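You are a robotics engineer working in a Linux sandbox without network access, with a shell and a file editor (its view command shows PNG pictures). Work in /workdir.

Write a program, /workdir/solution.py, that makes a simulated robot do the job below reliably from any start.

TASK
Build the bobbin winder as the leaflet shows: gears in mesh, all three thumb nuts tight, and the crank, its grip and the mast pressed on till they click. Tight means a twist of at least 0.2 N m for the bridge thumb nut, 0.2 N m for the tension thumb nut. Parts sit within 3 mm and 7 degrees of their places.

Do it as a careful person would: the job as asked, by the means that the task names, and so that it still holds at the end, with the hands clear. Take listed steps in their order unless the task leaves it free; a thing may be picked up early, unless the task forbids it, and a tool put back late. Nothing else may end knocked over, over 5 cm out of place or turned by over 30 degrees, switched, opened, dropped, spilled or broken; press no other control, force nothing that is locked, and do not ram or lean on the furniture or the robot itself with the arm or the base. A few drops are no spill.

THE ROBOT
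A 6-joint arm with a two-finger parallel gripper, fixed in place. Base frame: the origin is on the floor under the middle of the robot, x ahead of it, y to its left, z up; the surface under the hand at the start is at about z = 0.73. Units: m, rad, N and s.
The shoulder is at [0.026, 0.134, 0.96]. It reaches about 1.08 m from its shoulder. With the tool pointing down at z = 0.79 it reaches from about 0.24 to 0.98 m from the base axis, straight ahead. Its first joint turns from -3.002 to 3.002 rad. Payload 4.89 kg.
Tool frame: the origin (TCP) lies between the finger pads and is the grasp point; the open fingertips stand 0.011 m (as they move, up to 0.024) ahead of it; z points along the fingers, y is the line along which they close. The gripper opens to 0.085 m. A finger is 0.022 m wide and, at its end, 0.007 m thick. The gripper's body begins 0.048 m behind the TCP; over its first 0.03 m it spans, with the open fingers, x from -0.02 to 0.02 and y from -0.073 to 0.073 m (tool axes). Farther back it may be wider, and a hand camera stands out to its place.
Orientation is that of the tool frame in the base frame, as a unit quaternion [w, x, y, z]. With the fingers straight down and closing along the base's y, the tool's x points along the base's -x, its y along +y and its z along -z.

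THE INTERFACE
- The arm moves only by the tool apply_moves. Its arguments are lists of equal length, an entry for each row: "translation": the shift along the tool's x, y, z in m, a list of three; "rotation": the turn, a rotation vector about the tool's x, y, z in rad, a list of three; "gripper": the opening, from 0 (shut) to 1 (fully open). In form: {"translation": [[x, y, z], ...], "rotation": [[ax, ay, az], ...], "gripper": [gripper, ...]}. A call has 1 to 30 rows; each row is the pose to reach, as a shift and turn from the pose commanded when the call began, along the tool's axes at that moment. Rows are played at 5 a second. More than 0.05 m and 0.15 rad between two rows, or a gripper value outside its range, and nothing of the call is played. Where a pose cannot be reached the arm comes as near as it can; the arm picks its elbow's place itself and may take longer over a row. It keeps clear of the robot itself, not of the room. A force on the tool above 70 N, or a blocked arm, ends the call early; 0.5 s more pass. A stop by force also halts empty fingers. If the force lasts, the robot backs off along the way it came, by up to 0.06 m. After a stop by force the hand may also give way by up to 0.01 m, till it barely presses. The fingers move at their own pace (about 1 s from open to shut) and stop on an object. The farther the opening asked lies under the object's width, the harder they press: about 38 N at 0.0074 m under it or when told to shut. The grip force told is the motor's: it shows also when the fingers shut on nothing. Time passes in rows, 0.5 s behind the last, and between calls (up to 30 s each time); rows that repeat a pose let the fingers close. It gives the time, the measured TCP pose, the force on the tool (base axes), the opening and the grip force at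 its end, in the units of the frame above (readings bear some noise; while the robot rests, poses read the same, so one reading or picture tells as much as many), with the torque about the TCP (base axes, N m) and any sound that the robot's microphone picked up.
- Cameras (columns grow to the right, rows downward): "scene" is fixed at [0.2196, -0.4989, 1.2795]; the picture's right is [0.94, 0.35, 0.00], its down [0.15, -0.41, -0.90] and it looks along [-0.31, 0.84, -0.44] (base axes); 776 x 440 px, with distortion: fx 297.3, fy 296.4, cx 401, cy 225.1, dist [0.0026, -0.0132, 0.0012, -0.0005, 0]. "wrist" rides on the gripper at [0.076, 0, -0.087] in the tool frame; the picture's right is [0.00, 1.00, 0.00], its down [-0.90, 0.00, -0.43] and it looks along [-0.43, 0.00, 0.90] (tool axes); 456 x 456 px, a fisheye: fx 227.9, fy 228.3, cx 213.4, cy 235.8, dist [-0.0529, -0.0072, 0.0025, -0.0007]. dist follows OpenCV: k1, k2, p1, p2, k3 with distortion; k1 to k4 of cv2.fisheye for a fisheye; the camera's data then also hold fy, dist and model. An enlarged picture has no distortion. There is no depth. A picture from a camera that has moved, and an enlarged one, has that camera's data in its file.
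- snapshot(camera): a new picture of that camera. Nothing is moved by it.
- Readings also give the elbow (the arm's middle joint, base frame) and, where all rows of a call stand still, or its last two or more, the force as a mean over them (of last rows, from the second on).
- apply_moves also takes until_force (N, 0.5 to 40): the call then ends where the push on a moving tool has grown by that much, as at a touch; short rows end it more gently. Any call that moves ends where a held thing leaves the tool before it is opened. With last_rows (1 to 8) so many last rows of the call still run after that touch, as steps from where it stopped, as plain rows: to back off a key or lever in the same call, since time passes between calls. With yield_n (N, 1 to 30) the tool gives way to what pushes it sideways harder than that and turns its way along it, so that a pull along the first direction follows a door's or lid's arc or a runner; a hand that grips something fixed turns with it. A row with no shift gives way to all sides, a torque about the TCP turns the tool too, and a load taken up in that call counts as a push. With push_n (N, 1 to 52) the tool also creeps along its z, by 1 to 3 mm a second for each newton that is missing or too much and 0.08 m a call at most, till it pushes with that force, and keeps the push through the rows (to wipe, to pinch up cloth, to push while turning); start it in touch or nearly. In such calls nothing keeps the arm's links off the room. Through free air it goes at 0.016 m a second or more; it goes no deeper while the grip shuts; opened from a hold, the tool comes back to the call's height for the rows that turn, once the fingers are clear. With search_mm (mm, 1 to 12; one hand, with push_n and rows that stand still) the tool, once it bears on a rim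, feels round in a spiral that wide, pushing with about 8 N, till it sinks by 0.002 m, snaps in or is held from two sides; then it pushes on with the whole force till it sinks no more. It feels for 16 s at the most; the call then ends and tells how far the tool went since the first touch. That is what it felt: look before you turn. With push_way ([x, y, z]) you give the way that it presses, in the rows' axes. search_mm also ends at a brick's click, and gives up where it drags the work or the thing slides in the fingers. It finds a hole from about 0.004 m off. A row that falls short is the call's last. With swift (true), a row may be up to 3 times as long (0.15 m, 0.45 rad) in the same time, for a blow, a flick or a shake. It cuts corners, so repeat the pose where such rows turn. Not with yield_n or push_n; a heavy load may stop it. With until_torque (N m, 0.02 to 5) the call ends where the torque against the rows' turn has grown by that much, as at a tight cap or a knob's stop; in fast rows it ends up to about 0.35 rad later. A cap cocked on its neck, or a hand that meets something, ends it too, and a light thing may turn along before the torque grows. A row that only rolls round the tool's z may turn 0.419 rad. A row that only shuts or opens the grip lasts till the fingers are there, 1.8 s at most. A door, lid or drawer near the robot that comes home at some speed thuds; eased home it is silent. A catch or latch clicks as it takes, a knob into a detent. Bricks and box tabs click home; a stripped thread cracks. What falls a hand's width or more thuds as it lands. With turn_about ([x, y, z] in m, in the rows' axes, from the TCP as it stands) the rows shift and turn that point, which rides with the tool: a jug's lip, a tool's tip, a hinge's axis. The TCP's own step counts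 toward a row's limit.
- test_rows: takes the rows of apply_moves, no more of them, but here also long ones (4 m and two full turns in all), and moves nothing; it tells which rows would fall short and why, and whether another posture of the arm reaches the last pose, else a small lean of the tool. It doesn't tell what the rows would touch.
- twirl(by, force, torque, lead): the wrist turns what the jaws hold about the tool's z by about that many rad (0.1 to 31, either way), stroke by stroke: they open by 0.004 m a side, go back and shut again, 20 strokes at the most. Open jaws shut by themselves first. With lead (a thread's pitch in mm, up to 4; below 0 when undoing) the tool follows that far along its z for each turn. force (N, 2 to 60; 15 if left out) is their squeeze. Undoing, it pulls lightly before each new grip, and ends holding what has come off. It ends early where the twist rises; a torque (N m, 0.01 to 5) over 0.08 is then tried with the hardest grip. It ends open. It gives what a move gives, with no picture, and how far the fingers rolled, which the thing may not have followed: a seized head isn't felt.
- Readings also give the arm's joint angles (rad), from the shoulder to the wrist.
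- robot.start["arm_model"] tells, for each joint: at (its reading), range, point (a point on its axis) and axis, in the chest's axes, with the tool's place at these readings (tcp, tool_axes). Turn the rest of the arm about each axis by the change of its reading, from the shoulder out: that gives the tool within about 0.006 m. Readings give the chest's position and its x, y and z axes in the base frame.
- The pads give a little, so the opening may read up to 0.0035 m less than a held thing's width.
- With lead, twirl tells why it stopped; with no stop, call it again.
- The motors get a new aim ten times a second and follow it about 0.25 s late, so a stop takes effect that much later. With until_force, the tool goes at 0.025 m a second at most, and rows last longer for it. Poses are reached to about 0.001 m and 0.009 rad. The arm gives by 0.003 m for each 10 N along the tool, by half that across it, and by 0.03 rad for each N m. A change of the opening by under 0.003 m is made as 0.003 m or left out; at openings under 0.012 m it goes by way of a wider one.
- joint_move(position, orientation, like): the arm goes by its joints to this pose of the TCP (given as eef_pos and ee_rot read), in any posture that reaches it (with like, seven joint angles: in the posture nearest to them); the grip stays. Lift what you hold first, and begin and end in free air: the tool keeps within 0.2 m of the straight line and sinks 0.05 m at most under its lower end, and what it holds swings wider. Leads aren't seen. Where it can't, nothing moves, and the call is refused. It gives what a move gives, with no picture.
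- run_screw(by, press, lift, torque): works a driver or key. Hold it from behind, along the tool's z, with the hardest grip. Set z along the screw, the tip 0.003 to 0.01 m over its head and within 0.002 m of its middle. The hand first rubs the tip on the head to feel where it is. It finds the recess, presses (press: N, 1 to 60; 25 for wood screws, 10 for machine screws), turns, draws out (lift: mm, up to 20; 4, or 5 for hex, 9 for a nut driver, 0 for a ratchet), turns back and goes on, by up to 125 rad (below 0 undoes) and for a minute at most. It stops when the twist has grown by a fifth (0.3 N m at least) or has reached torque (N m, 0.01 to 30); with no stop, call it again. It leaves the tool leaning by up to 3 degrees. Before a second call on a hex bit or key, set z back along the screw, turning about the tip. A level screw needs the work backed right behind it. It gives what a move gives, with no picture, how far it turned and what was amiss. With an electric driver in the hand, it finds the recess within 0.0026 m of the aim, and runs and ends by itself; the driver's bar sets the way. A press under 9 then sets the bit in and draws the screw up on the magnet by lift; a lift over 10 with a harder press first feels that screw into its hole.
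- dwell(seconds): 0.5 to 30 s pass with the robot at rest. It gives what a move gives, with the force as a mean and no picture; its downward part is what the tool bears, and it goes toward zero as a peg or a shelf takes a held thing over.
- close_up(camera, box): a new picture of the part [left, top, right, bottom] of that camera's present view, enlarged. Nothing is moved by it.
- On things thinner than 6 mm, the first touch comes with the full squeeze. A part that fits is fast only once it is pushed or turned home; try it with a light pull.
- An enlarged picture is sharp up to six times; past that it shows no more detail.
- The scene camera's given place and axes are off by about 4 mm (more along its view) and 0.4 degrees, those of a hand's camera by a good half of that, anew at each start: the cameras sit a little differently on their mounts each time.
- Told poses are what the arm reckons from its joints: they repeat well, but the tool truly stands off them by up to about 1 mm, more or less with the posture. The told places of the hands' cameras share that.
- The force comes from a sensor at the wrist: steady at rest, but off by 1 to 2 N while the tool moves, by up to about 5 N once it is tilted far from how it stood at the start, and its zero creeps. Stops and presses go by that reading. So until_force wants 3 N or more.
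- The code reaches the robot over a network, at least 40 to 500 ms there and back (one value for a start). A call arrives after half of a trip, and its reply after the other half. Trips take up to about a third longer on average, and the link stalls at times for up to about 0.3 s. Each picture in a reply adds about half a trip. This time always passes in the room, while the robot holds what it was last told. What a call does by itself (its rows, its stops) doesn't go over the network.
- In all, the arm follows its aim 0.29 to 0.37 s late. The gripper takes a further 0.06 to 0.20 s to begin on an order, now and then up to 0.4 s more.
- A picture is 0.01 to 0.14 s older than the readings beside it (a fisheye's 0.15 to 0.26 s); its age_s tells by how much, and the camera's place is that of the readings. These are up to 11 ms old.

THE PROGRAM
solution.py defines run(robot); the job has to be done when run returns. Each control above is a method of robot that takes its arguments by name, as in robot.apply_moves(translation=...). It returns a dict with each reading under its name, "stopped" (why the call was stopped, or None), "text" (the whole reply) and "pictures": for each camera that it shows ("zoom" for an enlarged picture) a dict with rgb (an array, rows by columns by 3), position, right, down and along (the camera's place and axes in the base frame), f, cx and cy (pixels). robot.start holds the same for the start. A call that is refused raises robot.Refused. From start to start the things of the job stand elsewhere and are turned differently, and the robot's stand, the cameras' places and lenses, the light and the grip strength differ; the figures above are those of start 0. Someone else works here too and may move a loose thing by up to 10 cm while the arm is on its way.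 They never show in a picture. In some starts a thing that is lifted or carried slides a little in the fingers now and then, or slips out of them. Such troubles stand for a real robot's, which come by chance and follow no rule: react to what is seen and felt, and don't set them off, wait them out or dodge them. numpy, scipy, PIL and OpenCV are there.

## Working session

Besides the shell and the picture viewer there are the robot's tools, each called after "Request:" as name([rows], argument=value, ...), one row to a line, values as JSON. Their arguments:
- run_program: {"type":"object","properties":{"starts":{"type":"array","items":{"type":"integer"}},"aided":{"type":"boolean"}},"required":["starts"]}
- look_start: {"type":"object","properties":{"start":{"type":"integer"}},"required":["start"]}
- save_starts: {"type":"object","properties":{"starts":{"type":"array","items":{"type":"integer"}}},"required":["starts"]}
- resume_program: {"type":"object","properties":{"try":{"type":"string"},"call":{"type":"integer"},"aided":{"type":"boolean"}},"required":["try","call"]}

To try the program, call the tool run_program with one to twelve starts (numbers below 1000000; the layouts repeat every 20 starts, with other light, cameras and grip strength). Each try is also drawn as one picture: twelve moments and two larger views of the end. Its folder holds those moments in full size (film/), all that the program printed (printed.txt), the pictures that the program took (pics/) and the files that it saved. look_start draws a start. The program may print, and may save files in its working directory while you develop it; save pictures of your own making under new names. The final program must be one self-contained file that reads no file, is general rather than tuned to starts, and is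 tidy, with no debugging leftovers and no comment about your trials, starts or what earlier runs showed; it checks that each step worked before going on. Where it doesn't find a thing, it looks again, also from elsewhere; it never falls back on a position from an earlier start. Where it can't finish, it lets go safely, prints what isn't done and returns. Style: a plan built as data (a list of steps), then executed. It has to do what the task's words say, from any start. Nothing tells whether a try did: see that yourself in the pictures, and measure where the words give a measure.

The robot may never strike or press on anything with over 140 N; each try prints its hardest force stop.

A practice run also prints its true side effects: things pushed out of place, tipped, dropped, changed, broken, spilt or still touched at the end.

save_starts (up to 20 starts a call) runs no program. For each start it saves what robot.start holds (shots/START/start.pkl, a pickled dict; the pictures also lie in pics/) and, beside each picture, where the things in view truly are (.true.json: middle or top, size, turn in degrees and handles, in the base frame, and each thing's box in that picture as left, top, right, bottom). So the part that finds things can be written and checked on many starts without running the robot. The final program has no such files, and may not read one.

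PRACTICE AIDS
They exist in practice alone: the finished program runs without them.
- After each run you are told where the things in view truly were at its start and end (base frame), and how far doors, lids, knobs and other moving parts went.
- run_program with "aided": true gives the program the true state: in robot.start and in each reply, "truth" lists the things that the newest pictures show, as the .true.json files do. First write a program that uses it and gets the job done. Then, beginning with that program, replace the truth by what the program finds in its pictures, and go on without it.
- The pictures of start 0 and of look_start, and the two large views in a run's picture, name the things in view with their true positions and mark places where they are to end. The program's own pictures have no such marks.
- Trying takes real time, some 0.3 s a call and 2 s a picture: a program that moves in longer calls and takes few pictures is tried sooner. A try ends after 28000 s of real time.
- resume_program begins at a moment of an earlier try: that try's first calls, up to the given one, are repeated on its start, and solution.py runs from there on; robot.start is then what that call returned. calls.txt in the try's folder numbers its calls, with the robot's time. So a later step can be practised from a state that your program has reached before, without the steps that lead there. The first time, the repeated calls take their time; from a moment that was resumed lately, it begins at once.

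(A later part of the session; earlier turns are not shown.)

```bash
cd /workdir && cat dev/arm.py dev/parts.py
```

```text
# ----------------------------------------------------------------------------- the arm

STRAIGHT_DOWN = np.diag([-1.0, 1.0, -1.0])
CAMERA_MOUNT = Pose([0.076, 0, -0.0875], turn(EY * np.radians(-25.5)) @ np.array([[0, -1, 0], [1, 0, 0], [0, 0, 1.0]]))
SHOULDER = np.array([0.06, 0.0, 0.96])
SIDE_OFFSET, HAND_LENGTH, WRIST_LINK = 0.134, 0.242, 0.1
MAX_STRETCH, MAX_ROLL = 0.795, 2.9
FULL_GAP, PAD_GIVE = 0.085, 0.0045
STRIDE, LADEN_STRIDE, ROW_TURN, ROWS = 0.045, 0.03, 0.135, 30


def hand_axes(yaw, pitch=0.0):
    """Tool axes: fingers down and the camera behind them as seen along yaw; pitch points them back."""
    return turn(EZ * yaw) @ STRAIGHT_DOWN @ turn(EY * pitch)


def tip_reach(gap):
    """How far the fingertips stand ahead of the TCP."""
    link = 57.15 * MM
    return 0.024 - 0.92 * (link - np.sqrt(link ** 2 - (gap / 2 - 4.9 * MM) ** 2))


def balls(low, high, radius):
    """Balls (x, y, z, radius) that fill a box; sizes in mm, result in m."""
    lines = [np.linspace(a + radius, b - radius, int(np.ceil((b - a - 2 * radius) / (1.6 * radius))) + 1)
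             for a, b in zip(low, high)]
    return np.stack(np.meshgrid(*lines, [radius]), -1).reshape(-1, 4) * MM


FINGER = np.vstack([balls((-11.5, 0, -8), (11.5, 9, 0.3), 2), balls((-12, 0, -21), (12, 14, -6), 4),
                    balls((-13, 0, -44), (13, 22, -17), 7), balls((-21, -4, -78), (21, 44, -40), 12)])
HAND = np.vstack([balls((-24, -76, -84), (24, 76, -46), 16), balls((-44, -66, -130), (44, 66, -74), 26),
                  balls((24, -28, -130), (104, 28, -62), 24), balls((-50, -50, -240), (50, 50, -105), 50)])


def hand_balls(gap):
    finger = FINGER + (0, gap / 2, tip_reach(gap), 0)
    return np.vstack([finger, finger * (1, -1, 1, 1), HAND])


def finger_screen(gap):
    """The fingers as things that hide what lies behind them."""
    inner, tip = gap / 2 / MM - 0.7, tip_reach(gap) / MM + 1
    return Shape(blocks=[((-12, min(s * inner, s * (inner + thick)), -60), (12, max(s * inner, s * (inner + thick)), end))
                         for s in (-1, 1) for thick, end in ((10, tip), (15, tip - 7), (24, tip - 20))])


class Posture:
    """How the wrist stands when the tool is at p and points along axis."""

    def __init__(self, p, axis):
        self.p, self.axis = p, axis
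        self.wrist = p - HAND_LENGTH * axis
        off = self.wrist - SHOULDER
        self.radius = np.hypot(*off[:2])
        across = heading(bearing(off) + np.arccos(min(1.0, SIDE_OFFSET / self.radius)))
        self.link = unit(np.cross(axis, across))
        self.knuckle = self.wrist - WRIST_LINK * self.link
        self.forearm = self.knuckle - SIDE_OFFSET * across

    def roll(self, tool):
        return float(np.arctan2(tool.R[:, 1] @ -self.link, tool.R[:, 0] @ -self.link))

    def tool(self, roll):
        x = -np.cos(roll) * self.link - np.sin(roll) * np.cross(self.link, self.axis)
        return Pose(self.p, np.column_stack([x, np.cross(self.axis, x), self.axis]))

    @property
    def balls(self):
        return np.c_[[self.wrist, self.knuckle, self.forearm], [0.075] * 3]


def wrist_roll(tool):
    return Posture(tool.p, tool.axis).roll(tool)


def reachable(tool):
    posture = Posture(tool.p, tool.axis)
    return (np.linalg.norm(posture.forearm - SHOULDER) < MAX_STRETCH and posture.radius > 0.23
            and abs(posture.roll(tool)) < MAX_ROLL)


def between(start, goal, shares):
    """Poses on the straight way from start to goal; the wrist rolls the way that its joint allows."""
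    roll, lean = wrist_roll(start), turn_vector(swing(start.axis, goal.axis))
    return [Posture(start.p + s * (goal.p - start.p), turn(s * lean) @ start.axis).tool(
        roll + s * (wrist_roll(goal) - roll)) for s in shares]


def eased(way, stride):
    """Rows along a way (poses) that speed up and slow down; stride is the longest row."""
    lengths = np.cumsum([0] + [max(np.linalg.norm(b.p - a.p) / stride, np.linalg.norm(turn_vector(a.R.T @ b.R)) / ROW_TURN)
                               for a, b in zip(way, way[1:])])
    pace = np.zeros(0)
    while pace.sum() < lengths[-1] - 0.003:
        ranks = np.arange(len(pace) + 1)
        pace = np.minimum(0.35 * (np.minimum(ranks, ranks[::-1]) + 1), 1.0)
    marks = np.interp(np.cumsum(pace) / max(pace.sum(), 1e-9) * lengths[-1], lengths, np.arange(len(way)))
    legs = np.minimum(marks.astype(int), len(way) - 2)
    return [between(way[i], way[i + 1], [mark - i])[0] for i, mark in zip(legs, marks)]


def straight(start, goal):
    return between(start, goal, np.linspace(0, 1, 9))


class Arm:
    """Moves in the base frame, and pictures from the hand camera."""

    def __init__(self, robot):
        self.robot = robot
        self.sounds = []
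        self.holds = 0.0        # the width of what the fingers hold
        self.take(robot.start)
        self.lens = {k: v for k, v in robot.start['pictures']['wrist'].items() if k != 'rgb'}
        self.frame_size = np.array(robot.start['pictures']['wrist']['rgb'].shape[1::-1])
        self.mount_error = Pose()
        self.balance = np.ones(3)
        self.gap_order = FULL_GAP

    def take(self, reply):
        w, x, y, z = reply['ee_rot']
        self.pose = Pose(reply['eef_pos'], Rotation.from_quat([x, y, z, w]).as_matrix())
        self.gap = reply['finger_gap']
        self.reply = reply
        self.sounds += [reply['heard']] if reply.get('heard') else []
        if self.holds and self.gap < self.holds - PAD_GIVE:
            self.holds = 0.0
            raise Trouble('the part slipped out of the fingers')

    @property
    def camera(self):
        return self.pose @ CAMERA_MOUNT @ self.mount_error

    def play(self, poses, gap=None, **options):
        """Plays rows given as poses in the base frame; tells why they were stopped, if they were."""
        self.gap_order = self.gap_order if gap is None else float(np.clip(gap, 0, FULL_GAP))
        origin = self.pose
        for i in range(0, len(poses), ROWS):
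            steps = [origin.inverse() @ pose for pose in poses[i:i + ROWS]]
            self.take(self.robot.apply_moves(
                translation=[s.p.tolist() for s in steps], rotation=[turn_vector(s.R).tolist() for s in steps],
                gripper=[self.gap_order / FULL_GAP] * len(steps), **options))
            if self.reply['stopped']:
                return self.reply['stopped']
            origin = poses[i + len(steps) - 1]
        return None

    def follow(self, *ways, gap=None, rest=2):
        """Goes along these ways through free air."""
        rows = [row for way in ways for row in eased(way, LADEN_STRIDE if self.holds else STRIDE)]
        stopped = self.play(rows + [ways[-1][-1]] * (rest if rows else 1), gap)
        if stopped:
            raise Trouble(f'the arm was stopped on its way ({stopped})')

    def move(self, *goals, **options):
        self.follow(*map(straight, [self.pose, *goals], goals), **options)

    def feel(self, start, way, pace, force, **options):
        """Goes straight from a pose nearby, at this pace (m a row); tells whether it touched something."""
        count = int(np.ceil(np.linalg.norm(way) / pace))
        rows = [start.shifted(way * i / count) for i in range(count + 1)]
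        return self.play(rows, until_force=force, **options) is not None

    def grip(self, gap):
        self.holds = 0.0
        self.play([self.pose] * 2, gap)

    def clasp(self, width):
        """Closes on a thing of this width; tells whether it is there."""
        self.grip(width - 0.012)
        if -PAD_GIVE < self.gap - width < 0.002:
            self.holds = width
        return bool(self.holds)

    def picture(self, box):
        """An enlarged picture; its camera's place tells the tool's pose more finely than the readings do."""
        picture = self.robot.close_up(camera='wrist', box=[float(v) for v in box])['pictures']['zoom']
        self.pose = told_pose(picture) @ CAMERA_MOUNT.inverse()
        return View(picture, told_pose(picture) @ self.mount_error, self.balance)

    def look(self, centre, radius):
        """An enlarged picture of the ball round a point."""
        middle = self.camera.local(centre)
        across = unit(np.cross(middle, EY))
        ring = [middle + radius * (np.cos(a) * across + np.sin(a) * unit(np.cross(middle, across)))
                for a in np.arange(8) * np.pi / 4]
        pixels = to_pixels(self.lens, np.array(ring))
        return self.picture((*np.clip(pixels.min(0), 0, self.frame_size - 20),
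                             *np.clip(pixels.max(0), 20, self.frame_size)))

    def scan(self, centre, half, count):
        """A top view of the level square round a point, from count by count enlarged pictures."""
        yaw = bearing(-self.pose.R[:, 0])
        tile = np.array([(x, y, 0) for x in (-1.06, 0, 1.06) for y in (-1.06, 0, 1.06)]) * half / count
        ticks = ((np.arange(count) * 2 + 1) / count - 1) * half
        views = []
        for x in ticks:
            for y in ticks:
                pixels = to_pixels(self.lens, self.camera.local(upright(centre, yaw).at(tile + (x, y, 0))))
                views.append(self.picture((*np.clip(pixels.min(0), 0, self.frame_size - 20),
                                           *np.clip(pixels.max(0), 20, self.frame_size))))
        return TopView(views, centre, half, half / count / (228 if count == 1 else 150), yaw)


# ----------------------------------------------------------------------------- the kit

BENCH_Z, TRAY_Z, RIM_Z, PLATE_Z = 0.730, 0.737, 0.741, 0.746

BLUE = Colour((195, 240), (0.18, 1), (0.2, 1))
RED = Colour((-40, 14), (0.1, 1), (0.1, 1))
PAPER = Colour(saturation=(0, 0.13), brightness=(0.55, 1))
TRAY_RGB = (94, 120, 163)
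PALE = Colour(saturation=(0, 0.22), brightness=(0.35, 1))
STEEL = Colour(saturation=(0, 0.28))
IVORY = Colour(saturation=(0, 0.27), brightness=(0.55, 1))
BLACK = Colour(saturation=(0, 0.42), brightness=(0, 0.52))
GREEN = Colour((105, 146), (0.22, 1))
BRASS = Colour((28, 80), (0.42, 1))
GLARE = Colour(saturation=(0, 0.45), brightness=(0.66, 1))
YELLOW = Colour((40, 64), (0.36, 1), (0.45, 1))
ORANGE = Colour((5, 32), (0.62, 1), (0.4, 1))
BROWN = Colour((4, 34), (0.12, 0.8), (0.1, 0.6))


@dataclass(frozen=True, eq=False)
class Kind:
    """What a part looks like and how it is held; its frame stands in the middle of its foot (mm)."""
    name: str
    shape: Shape
    colour: Colour
    skin: list          # lines on its surface that show the colour
    blot: tuple         # the patch of colour seen from above: x and z of its middle, half length, half width
    size: tuple         # half length, half width and height
    hold: tuple         # x and z of the grasp, how far the fingertips pass it, and the width there
    period: float = 0   # the turn after which it looks the same; 0 if it is round
    raised: float = 0   # how far its rests lift it off a tray's floor
    mark: Shape = None  # a detail that tells apart the turns which its outline leaves open
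    repeat: float = 0   # the step between those turns

    @property
    def outline_period(self):
        return self.repeat or self.period


def thumb_nut(name, colour):
    shape = Shape([circle(13, 4), circle(12.7, 14), circle(3.15, 14), circle(3.15, 0)], turned((13, 4), (13, 13.5)),
                  turned((7, 0), (7, 5)) + turned((12.7, 13), (12.7, 14)))
    return Kind(name, shape, colour, [circle(8, 14), circle(13, 9)], (0, 14, 13, 13), (13, 13, 14), (0, 10, 4, 26))


SQUARE = Shape(rectangle(-5.25, 5.25, 5.25, 49, 0.7), drums=turned((9.2, 28), (9.2, 40)),
               blocks=[((-5.25, -5.25, 38), (5.25, 5.25, 49))], rounding=0.4)
LARGE_GEAR = Kind(
    'large gear',
    Shape(teeth(36, 10) + [circle(10.3, 10), circle(9.2, 40)], turned((10.3, 10), (10.3, 27), (9.2, 28.5), (9.2, 40)),
          turned((38, 0), (38, 10)) + turned((6.5, 40), (6.5, 50))),
    IVORY, [circle(25, 10)], (0, 10, 36, 36), (38, 38, 50), (0, 20, 7, 20.6), np.pi / 2,
    mark=SQUARE, repeat=np.pi / 18)
MIDDLE_GEAR = Kind(
    'middle gear',
    Shape(teeth(18, 10) + [circle(6.6, 22), circle(3.2, 22)], turned((7.5, 10), (7.5, 20.7)),
          turned((20, 0), (20, 10)) + turned((7.5, 20.7), (6.6, 22))),
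    GREEN, [circle(12, 10), circle(5, 22)], (0, 10, 17, 17), (20, 20, 22), (0, 16.5, 4, 15), np.pi / 9)
SPINDLE_GEAR = Kind(
    'spindle gear',
    Shape(teeth(12, 10) + [circle(5.7, 21.5), circle(1.9, 37)],
          turned((7, 10), (7, 17)) + turned((2.7, 21.5), (2.7, 36)),
          turned((14, 0), (14, 10)) + turned((7, 17), (5.7, 19), (5.7, 21.5))),
    BRASS, [circle(8.3, 10), circle(7, 14)], (0, 10, 11, 11), (14, 14, 37), (0, 14.5, 3, 14), np.pi / 6)
SPACER = Kind(
    'spacer', Shape([circle(7.4, 14), circle(4.1, 14), circle(8, 0.5)], drums=turned((8, 0), (8, 13.5), (7.6, 14))),
    PALE, [circle(5.5, 14)], (0, 14, 8, 8), (8, 8, 14), (0, 9, 5, 16))
BRIDGE_HOLES = ((-87, 3.5), (-53, 8), (-23, 8), (31, 11.1), (87, 3.5))
BRIDGE = Kind(
    'bridge',
    Shape(rectangle(-99, 99, 17, 6, 4) + [circle(r, 6, (x, 0)) for x, r in BRIDGE_HOLES],
          blocks=[((-99, -17, 0), (99, 17, 6))]),
    PALE, rectangle(-95, 95, 14, 6, 6), (0, 6, 99, 17), (99, 17, 6), (0, 3, 4, 34), 2 * np.pi, 8,
    mark=Shape([circle(r, 6, (x, 0)) for x, r in BRIDGE_HOLES[1:4]]), repeat=np.pi)
BLACK_NUT = thumb_nut('black thumb nut', BLACK)
BRASS_NUT = thumb_nut('brass thumb nut', Either(BRASS, GLARE))
THROW = 37.3
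CRANK_PIN = [circle(2.3, 27.2, (THROW, 0), 40)], turned((3.45, 14), (3.45, 26), centre=(THROW, 0))
CRANK = Kind(
    'crank', Shape(*CRANK_PIN, blocks=[((-11.5, -11.9, 0), (47.4, 11.9, 14))], rounding=1.2),
    BLACK, rectangle(-8, 28, 7, 14, 3), (17.95, 14, 29.5, 12), (29.5, 12, 27), (4, 9, 5, 24), 2 * np.pi,
    mark=Shape(*CRANK_PIN), repeat=np.pi)
GRIP = Kind(
    'crank grip',
    Shape([circle(9, 0), circle(7, 27.7, count=24), circle(3.7, 0)],
          turned((9, 0), (11, 16), (10.3, 23.7), (7, 27.7))),
    BROWN, [circle(9.7, 6), circle(11, 16), circle(8.6, 25.7), circle(4, 27.7)],
    (0, 16, 11, 11), (11, 11, 28), (0, 17, 6, 22))
FELT = Kind(
    'felt', Shape([circle(13, 0.6), circle(12.9, 3.8), circle(3.5, 4, count=12)], drums=turned((13, 0), (13, 4))),
    GREEN, [circle(8, 4)], (0, 4, 13, 13), (13, 13, 4), (0, 2.5, 3, 26), raised=8)
DISC = Kind(
    'tension disc',
    Shape([circle(14, 3.6), circle(3.5, 2, count=12)], drums=turned((14, 0), (14, 2))),
    STEEL, [circle(9, 3)], (0, 4, 14, 14), (14, 14, 4), (0, 2.5, 3, 28), raised=8)
SPRING = Kind(
    'spring', Shape([circle(6.8, 14.3), circle(5.7, 15), circle(3.5, 15), circle(6.8, 1), circle(3.5, 0)],
                    turned((6.7, 0), (6.7, 14.3))),
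    STEEL, [circle(4.6, 15), circle(6.3, 14.8)], (0, 12, 7, 7), (7, 7, 15), (0, 9, 5, 13.6))
HOLDER = Kind(
    'cone holder',
    Shape([circle(27, 0), circle(27, 4), circle(16, 4), circle(12, 32), circle(4.4, 32)],
          turned((27, 0), (27, 4), (16, 4), (12, 32))),
    YELLOW, [circle(22, 4), circle(8, 32)], (0, 4, 27, 27), (27, 27, 32), (0, 22, 6, 28))
CONE = Kind(
    'thread cone',
    Shape([circle(23.9, 5), circle(17.2, 71.5), circle(11.3, 78), circle(6.4, 78)],
          turned((23, 0), (23.9, 5), (17.2, 71.5), (11.4, 71.5), (11.4, 78))),
    ORANGE, [circle(14.5, 71.5), circle(19.4, 50), circle(21.9, 25)], (0, 45, 21, 21), (24, 24, 78), (0, 58, 8, 39))
BOBBIN = Kind(
    'bobbin', Shape([circle(10.3, 11.5), circle(3.1, 11.5), circle(10.3, 0.5), circle(3.1, 0)],
                    drums=turned((10.3, 0), (10.3, 1), (4, 1), (4, 10.5), (10.3, 10.5), (10.3, 11.5))),
    PALE, [circle(7, 11.5)], (0, 11.5, 10, 10), (10.3, 10.3, 11.5), (0, 6, 4.5, 20.5))
MAST = Kind(
    'thread mast',
    Shape([circle(8.3, 0), circle(6, 122), circle(6, 111)],
          turned((8.3, 0), (8.3, 26)) + turned((2, 28), (2, 111)),
          turned((8.3, 26), (2, 28)) + turned((6, 111), (6, 113), (3.5, 116.5), (6, 120), (6, 122))),
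    PALE, [circle(3, 122)], (0, 120, 6, 6), (8.3, 8.3, 122), (0, 116.5, 8, 12))

POSTS = {  # x, y, height, radius and the radius of the flat tip
    'right stud': (126, 0, 37, 3, 2), 'large': (70, 0, 26, 3, 1.8), 'middle': (16, 0, 20, 3, 1.8),
    'spindle': (-14, 0, 17, 3, 1.8), 'left stud': (-48, 0, 37, 3, 2), 'mast': (-54, 50, 16, 3.4, 2.3),
    'cone': (-114, 32, 28, 4.1, 2.9), 'tension': (-102, -40, 54, 3, 2)}
POST_BODIES = ([(x, y, radius, 0, radius, height - 0.5) for x, y, height, radius, _ in POSTS.values()]
               + turned((10, 0), (10, 10), centre=POSTS['tension'][:2]))
POST_MARKS = ([circle(tip, height, (x, y), 36) for x, y, height, _, tip in POSTS.values()]
              + [circle(7.7, 0.5, POSTS[name][:2]) for name in ('large', 'middle', 'spindle')])
POST_SET = Shape(POST_MARKS, drums=[(*body[:5], body[5] - 0.8) for body in POST_BODIES])
PLATE = Shape(blocks=[((-150, -67, -16), (150, 67, -0.5))])
BASE = Shape(rectangle(-150.5, 150, 67.4, -1, 3) + POST_MARKS, drums=POST_BODIES,
             blocks=[((-150, -67, -16), (150, 67, -1))])
```

```bash
cd /workdir && sed -n 228,250p dev/build.py; cat dev/bench.py dev/find.py
```

```text
        turns = np.arange(round(2 * np.pi / period)) * period
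        return [(angle, seat @ upright((0, 0, 0), angle) @ hold.inverse()) for angle in turns]

    def best_placement(self, step, grasp, roll):
        best = np.inf, 0
        for angle, tool in sorted(self.placements(step, grasp.hold), key=lambda p: abs(wrist_roll(p[1]) - roll)):
            cost = 0.08 * abs(wrist_roll(tool) - roll)
            if cost < best[0] - 0.1 and reachable(tool):
                best = min(best, (cost + crowding(self.clearances(approach(tool, 0.02), grasp.gap)), angle))
        return best

    def choose_grasp(self, part, step):
        kind = part.kind
        x, z, depth, width = np.array(kind.hold) * MM
        up, roll = part.pose.R[2], wrist_roll(self.arm.pose)
        askew = part.pose.tilt > LEVEL
        first = bearing(up) if askew else -part.pose.yaw
        yaws = (0, np.pi) if kind.period > np.pi else first + np.arange(24) * GRID
        options = []
        for pitch in np.radians([0, *[s * a for a in (12, 24, 36, 48, 60, 75, 90) for s in (-1, 1)]]):
            for yaw in yaws:
                axes = hand_axes(yaw, pitch)
                world = part.pose.R @ axes


# ----------------------------------------------------------------------------- the bench

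class Trouble(Exception):
    """A step did not work."""


SURE, LIKELY = 0.45, 0.15       # likeness of a part that needs no second guess, and of one worth a closer look
LEAFLET_LEAN = 0.55
BASKET_HEIGHT = 90
BENCH_TOP = Shape(blocks=[((-5, -1000, -60), (700, 1000, 0))])
FAR = 0.03


def white_balance(top):
    """Gains that give the trays their usual blue."""
    trays = opened(BLUE.mask(top.image), 7) > 0
    return np.array(TRAY_RGB) / np.median(top.image[trays], 0) if trays.any() else np.ones(3)


class Tray:
    def __init__(self, top, outline):
        self.pose, self.half = box_round(top, outline, TRAY_Z)
        (x, y), rim, low, high = self.half / MM, 6, (BENCH_Z - TRAY_Z) / MM, (RIM_Z - TRAY_Z) / MM
        blocks = []
        for side in (-1, 1):
            (x0, x1), (y0, y1) = sorted((side * x, side * (x + rim))), sorted((side * y, side * (y + rim)))
            blocks += [((x0, -y - rim, low), (x1, y + rim, high)), ((-x, y0, low), (x, y1, high))]
        self.bodies = [(Shape(blocks=some), self.pose) for some in (blocks, [((-x, -y, low), (x, y, 0))])]

    def holds(self, point):
        return (np.abs(self.pose.local(point)[:2]) < self.half).all()


class Bench:
    """What stands where. Its frame lies between the trays, with x towards the leaflet."""

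    def __init__(self, top):
        trays = [Tray(top, outline) for outline in patches(opened(BLUE.mask(top.image), 3))[:2]]
        if len(trays) < 2 or min(tray.half.min() for tray in trays) < 0.08:
            raise Trouble('the two trays are not in sight')
        self.trays = sorted(trays, key=lambda tray: bearing(tray.pose.p))
        right, left = (tray.pose.p for tray in self.trays)
        self.frame = upright((right + left) / 2 * (1, 1, 0) + BENCH_Z * EZ, bearing(left - right) - np.pi / 2)
        self.spread = np.linalg.norm(left - right) / 2
        self.front = self.find_front(top)
        self.base = self.find_plate(top)
        self.furniture = self.find_leaflet(top) + self.find_basket(top)
        self.loose, self.refuted, self.rests, self.mounted = [], [], [], {}

    def zone(self, top, low, high):
        rows, columns = np.indices(top.image.shape[:2])
        places = self.frame.local(top.place(np.dstack([columns, rows]), BENCH_Z))[..., :2]
        return ((places > low) & (places < high)).all(-1)

    def find_front(self, top):
        """A frame on the bench's front edge, with x across the bench."""
        edge = Shape([segment((0, -600, 0), (0, 600, 0), 8)])
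        guesses = [self.frame @ upright((-0.21, 0, 0), yaw) for yaw in np.arange(-0.08, 0.08, 0.005)]
        return max((slide_search(edge, guess, top, [guess.R[:, 0]], 0.04) for guess in guesses), key=lambda t: t[0])[1]

    def find_plate(self, top):
        """The base's rough pose; which end is which is left open."""
        mask = RED.mask(top.image) & self.zone(top, (-0.3, -self.spread), (0.3, self.spread))
        blot = blots(top, mask, 0.15, 0.068, PLATE_Z, 1)
        if not blot:
            raise Trouble('the winder base is not in sight')
        return upright(top.place(blot[0][0], PLATE_Z), blot[0][1])

    def find_leaflet(self, top):
        mask = PAPER.mask(top.image) & self.zone(top, (0.1, -self.spread - 0.1), (0.5, self.spread))
        for outline in patches(opened(mask, 3), 1000)[:1]:
            corners = self.frame.local(top.place(cv2.convexHull(outline)[:, 0], BENCH_Z))
            sides = [(a, b) for a, b in zip(corners, np.roll(corners, 1, 0))]
            front = min((s for s in sides if abs(s[0][1] - s[1][1]) > 0.08), key=lambda s: s[0][0] + s[1][0])
            yaw = wrap(bearing(front[1] - front[0]) + np.pi / 2, np.pi)
            along = upright(front[0], yaw).local(corners)
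            ends = along[along[:, 0] < 0.02, 1]
            foot = self.frame @ upright(front[0], yaw) @ Pose((0, (ends.min() + ends.max()) / 2, 0))
            width = max(200, np.ptp(ends) / 2 / MM)
            return [(Shape(blocks=[((-3, -width, -20), (100, width, 325))]),
                     foot @ Pose(R=turn(EY * LEAFLET_LEAN)))]
        return []

    def find_basket(self, top):
        beside = self.spread + 0.1
        mask = RED.mask(top.image) & ~self.zone(top, (-9, -beside), (9, beside)) & self.zone(top, (-0.2, -9), (9, 9))
        for outline in patches(opened(mask, 5), 1000)[:1]:
            middle = self.frame.local(top.place(outline[:, 0], BENCH_Z + 0.03)) / MM
            low, high = np.percentile(middle, (3, 97), axis=0)[:, :2]
            return [(Shape(blocks=[((*(low - 20), 0), (*(high + 20), BASKET_HEIGHT))]), self.frame)]
        return []

    def floor(self, point):
        """The height of what a loose part would lie on at this point; None where none can lie."""
        x, y, _ = self.front.local(point)
        if not (0.006 < x < 0.6 and abs(y) < self.spread + 0.3):
            return None
        if hidden([point], point + EZ, self.furniture)[0]:
            return None
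        if (np.abs(self.base.local(point)[:2]) < (0.15, 0.068)).all():
            decks = [part.pose.p[2] + part.kind.blot[1] * MM for part in self.mounted.values()
                     if part.kind in (LARGE_GEAR, BRIDGE)
                     and hidden([(*point[:2], PLATE_Z)], point + EZ, [(part.kind.shape, self.base @ part.pose)])[0]]
            return PLATE_Z + max(decks, default=0)
        return TRAY_Z if any(tray.holds(point) for tray in self.trays) else BENCH_Z

    def assembly(self, without=None):
        return [(PLATE, self.base), (POST_SET, self.base)] + [
            (part.kind.shape, self.base @ part.pose) for part in self.mounted.values() if part is not without]

    def bodies(self, without=None):
        return ([(BENCH_TOP, self.front)] + self.furniture + self.trays[0].bodies + self.trays[1].bodies + self.rests
                + self.assembly(without) + [part.body for part in self.loose if part is not without])

    def clearances(self, cloud, without=None):
        """How far a cloud of balls (x, y, z, radius) keeps from each thing; FAR at the most."""
        gaps = []
        for shape, pose in self.bodies(without):
            local, (low, high) = pose.local(cloud[:, :3]), shape.bounds
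            near = (np.maximum(low - local, local - high).max(1) < cloud[:, 3] + FAR)
            gaps.append((shape.distance(local[near]) - cloud[near, 3]).min(initial=FAR))
        return np.array(gaps)

    def take_stock(self, tops, wanted):
        """Adds the likeliest sightings of the wanted kinds (a list) to the loose parts."""
        known, seen, added = list(self.loose), [], []
        screens = self.assembly() + self.furniture + [part.body for part in known]
        kinds = list(dict.fromkeys(wanted))
        for toppled in (False, True):
            seen += [(part, top.pose.p) for kind in kinds for top in tops
                     for part in sightings(kind, top, self.floor, toppled, screens=screens)]
            left, added = list(wanted), []
            for part, eye in sorted(seen, key=lambda s: -s[0].score * s[0].radius ** 0.3):
                if (part.kind in left and part.score > LIKELY
                        and not any(part.covers(other, eye) or other.covers(part, eye) for other in known + added)
                        and not any(part.kind is other.kind and np.linalg.norm(part.middle - other.middle) < 0.008
                                    for other in self.refuted)):
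                    left.remove(part.kind)
                    added.append(part)
            kinds = list(dict.fromkeys(left + [part.kind for part in added if part.score < SURE]))
            screens = screens + [part.body for part in added if part.kind not in kinds]
        self.loose = known + added

    def review(self, top):
        """Forgets the loose parts that a top view shows to be gone."""
        for part in list(self.loose):
            screens = self.assembly() + self.furniture + [other.body for other in self.loose if other is not part]
            hull = part.pose.at(part.kind.shape.hull)
            if top.margin(top.pixels(hull)).min() > 3 and hidden(hull, top.pose.p, screens).mean() < 0.2:
                pose = slide_search(part.kind.shape, part.pose, top, (EX, EY), 0.003)[1]
                if likeness(part.kind, pose, [top], screens) < LIKELY:
                    self.loose.remove(part)


# ----------------------------------------------------------------------------- finding parts

@dataclass(eq=False)
class Part:
    kind: Kind
    pose: Pose
    score: float = 0.0

    @property
    def middle(self):
        return self.pose.at([self.kind.blot[0] * MM, 0, self.kind.size[2] * MM / 2])

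    @property
    def radius(self):
        half_length, half_width, height = self.kind.size
        return MM * np.hypot(np.hypot(half_length, half_width * (half_length != half_width)), height / 2)

    @property
    def body(self):
        return self.kind.shape, self.pose

    def covers(self, other, eye):
        """Whether an eye sees the other part's patch of colour in line with this part."""
        spot = other.pose.at([other.kind.blot[0] * MM, 0, other.kind.blot[1] * MM])
        line = spot + np.outer(np.arange(-0.13, 0.13, 0.002), unit(eye - spot))
        return self.kind.shape.distance(self.pose.local(line)).min() < 2 * MM


def patches(mask, least=50):
    """The outlines of a mask's patches, the largest first."""
    outlines = cv2.findContours(mask.astype(np.uint8), cv2.RETR_EXTERNAL, cv2.CHAIN_APPROX_NONE)[0]
    return sorted((o for o in outlines if cv2.contourArea(o) >= least), key=cv2.contourArea, reverse=True)


def opened(mask, size):
    return cv2.morphologyEx(mask.astype(np.uint8), cv2.MORPH_OPEN, np.ones((size, size), np.uint8))


def box_round(top, outline, z):
    """The smallest level rectangle round an outline: its frame, x along it, and its half sizes."""
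    a, b, c, _ = top.place(cv2.boxPoints(cv2.minAreaRect(outline)), z)
    long, short = sorted((b - a, c - b), key=np.linalg.norm, reverse=True)
    return upright((a + c) / 2, bearing(long)), np.linalg.norm([long, short], axis=1) / 2


def blots(top, mask, half_length, half_width, z, count):
    """Where a mask has patches of this size (m): pixel, yaw and how clearly, the clearest first."""
    scale = top.lens['f'] / (top.pose.p[2] - z)
    shrink = max(1.0, scale * half_width / 6)
    small = cv2.resize(mask.astype(np.float32), None, fx=1 / shrink, fy=1 / shrink, interpolation=cv2.INTER_AREA)
    band = max(4 * MM, 0.4 * half_width)
    reach = int((np.hypot(half_length, half_width) + band) * scale / shrink) + 1
    x, y = np.meshgrid(*[np.arange(-reach, reach + 1) * shrink / scale] * 2)
    angles = [0.0] if half_length == half_width else np.arange(0, np.pi, 4 * MM / half_length)
    responses = []
    for a in angles:
        outside = np.hypot(x, y) - half_width if len(angles) == 1 else np.maximum(
            np.abs(x * np.cos(a) + y * np.sin(a)) - half_length, np.abs(y * np.cos(a) - x * np.sin(a)) - half_width)
        inner, outer = outside <= 0, (outside > 0) & (outside <= band)
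        responses.append(cv2.filter2D(small, -1, inner / inner.sum() - outer / outer.sum()))
    best, which, found = np.max(responses, 0), np.argmax(responses, 0), []
    while len(found) < count and best.max() > 0.12:
        row, column = np.unravel_index(best.argmax(), best.shape)
        found.append(((np.array([column, row]) + 0.5) * shrink - 0.5, top.pose.yaw - angles[which[row, column]],
                      float(best[row, column])))
        cv2.circle(best, (int(column), int(row)), int((half_width + band) * scale / shrink), 0.0, -1)
    return found


def side_rests(kind):
    """The ways in which a turned part lies on its side: axes, and its frame's height over the floor."""
    r0, z0, r1, z1 = kind.shape.solids[:, 2:].T
    corners = np.c_[np.r_[r0, r1, -r0, -r1], np.r_[z0, z1, z0, z1]]
    hull = cv2.convexHull(corners.astype(np.float32))[:, 0].astype(float)
    for a, b in zip(hull, np.roll(hull, -1, 0)):
        normal = unit([b[1] - a[1], 0, a[0] - b[0]])
        if normal[0] > 0.3 and abs(b[1] - a[1]) > max(5, 0.25 * kind.size[2]) * MM:
            yield swing(normal, -EZ), normal[0] * a[0] + normal[2] * a[1]


def attitudes(kind, yaw, toppled):
    """The ways in which a part may stand, or else lean or lie: axes, and its frame's height over the floor."""
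    if kind.period > np.pi:
        return [(turn(EZ * (yaw + a)), 0.0) for a in (0, np.pi)] * (not toppled)
    if not toppled:
        return [(turn(EZ * a), 0.0) for a in np.arange(4 if kind.period else 1) * kind.outline_period / 4]
    leaning = [(turn(heading(a) * 0.45), 0.3 * kind.size[0] * MM) for a in np.arange(8) * np.pi / 4]
    steps = int(np.clip(kind.size[2], 24, 72))
    return leaning + [(turn(EZ * a) @ axes, lift) for axes, lift in side_rests(kind)
                      for a in np.arange(steps) * 2 * np.pi / steps]


def likeness(kind, pose, views, screens=()):
    """How well the pictures bear out a part at this pose, by its edges and its colour: 0 to 1."""
    points, hits = np.vstack([line[0] for line in kind.skin]), []
    for view in views:
        world = pose.at(points[~kind.shape.hides(points, pose.local(view.pose.p))])
        world = world[~hidden(world, view.pose.p, screens) & (view.margin(view.pixels(world)) > 0)]
        hits += list(kind.colour.mask(view.colours(world))) if len(world) else []
    share = np.mean(hits) if hits else 0.5
    shown = max(np.mean(view.margin(view.pixels(pose.at(kind.shape.hull))) > 0) for view in views)
    return support(kind.shape, pose, views, screens) * min(1.0, 0.25 + share) * min(1.0, 1.3 * shown)


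def oriented(kind, pose, views, screens=()):
    """Of the poses that share this one's outline, the one that the part's mark bears out."""
    if kind.mark is None:
        return pose
    middle = Pose((kind.blot[0] * MM, 0, 0))
    poses = [pose @ middle @ upright((0, 0, 0), i * kind.repeat) @ middle.inverse()
             for i in range(round(kind.period / kind.repeat))]
    return max(poses, key=lambda pose: support(kind.mark, pose, views, screens, within=0.5 * MM))


def sightings(kind, top, floor, toppled=False, count=5, screens=()):
    """Where a top view may show a part of this kind; floor gives the height under a point, or None."""
    x, z, half_length, half_width = np.array(kind.blot) * MM
    z = min(z, half_width) if toppled else z
    found = []
    mask = kind.colour.mask(top.image) & top.standing_out(max(0.055, 5 * half_width, min(0.11, 3.5 * half_length)))
    for pixel, yaw, clarity in blots(top, mask, half_length, half_width, TRAY_Z + z, 4 * count):
        level = floor(top.place(pixel, TRAY_Z + z))
        if level is None or hidden([top.place(pixel, level + z / 2)], top.pose.p, screens)[0]:
            continue
        level += kind.raised * MM * (level == TRAY_Z and not toppled)
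        tries = []
        for axes, lift in attitudes(kind, yaw, toppled):
            offset = axes @ (x, 0, kind.blot[1] * MM)
            pose = Pose(top.place(pixel, level + lift + offset[2]) - offset, axes)
            tries.append(slide_search(kind.shape, pose, top, (EX, EY), 5 * MM + 0.3 * half_width))
        fits = []
        for _, pose in sorted(tries, key=lambda t: -t[0])[:3 if toppled else 2]:
            lean = 0.1 if toppled else 0.02 if kind is CRANK else 0.003
            pose = refine(kind.shape, pose, [top], np.array([0.003, 0.003, lean / 100, lean, lean, 0.1]), screens,
                          reaches=(3, 1.5, 0.8, 0.5))
            odds = min(1.0, 0.45 + clarity) * (0.85 if toppled else 1)
            fits.append(Part(kind, pose, odds * likeness(kind, pose, [top], screens)))
        found += sorted((part for part in fits if floor(part.middle)), key=lambda part: -part.score)[:1]
        if len(found) == count:
            break
    return sorted(found, key=lambda part: -part.score)
```

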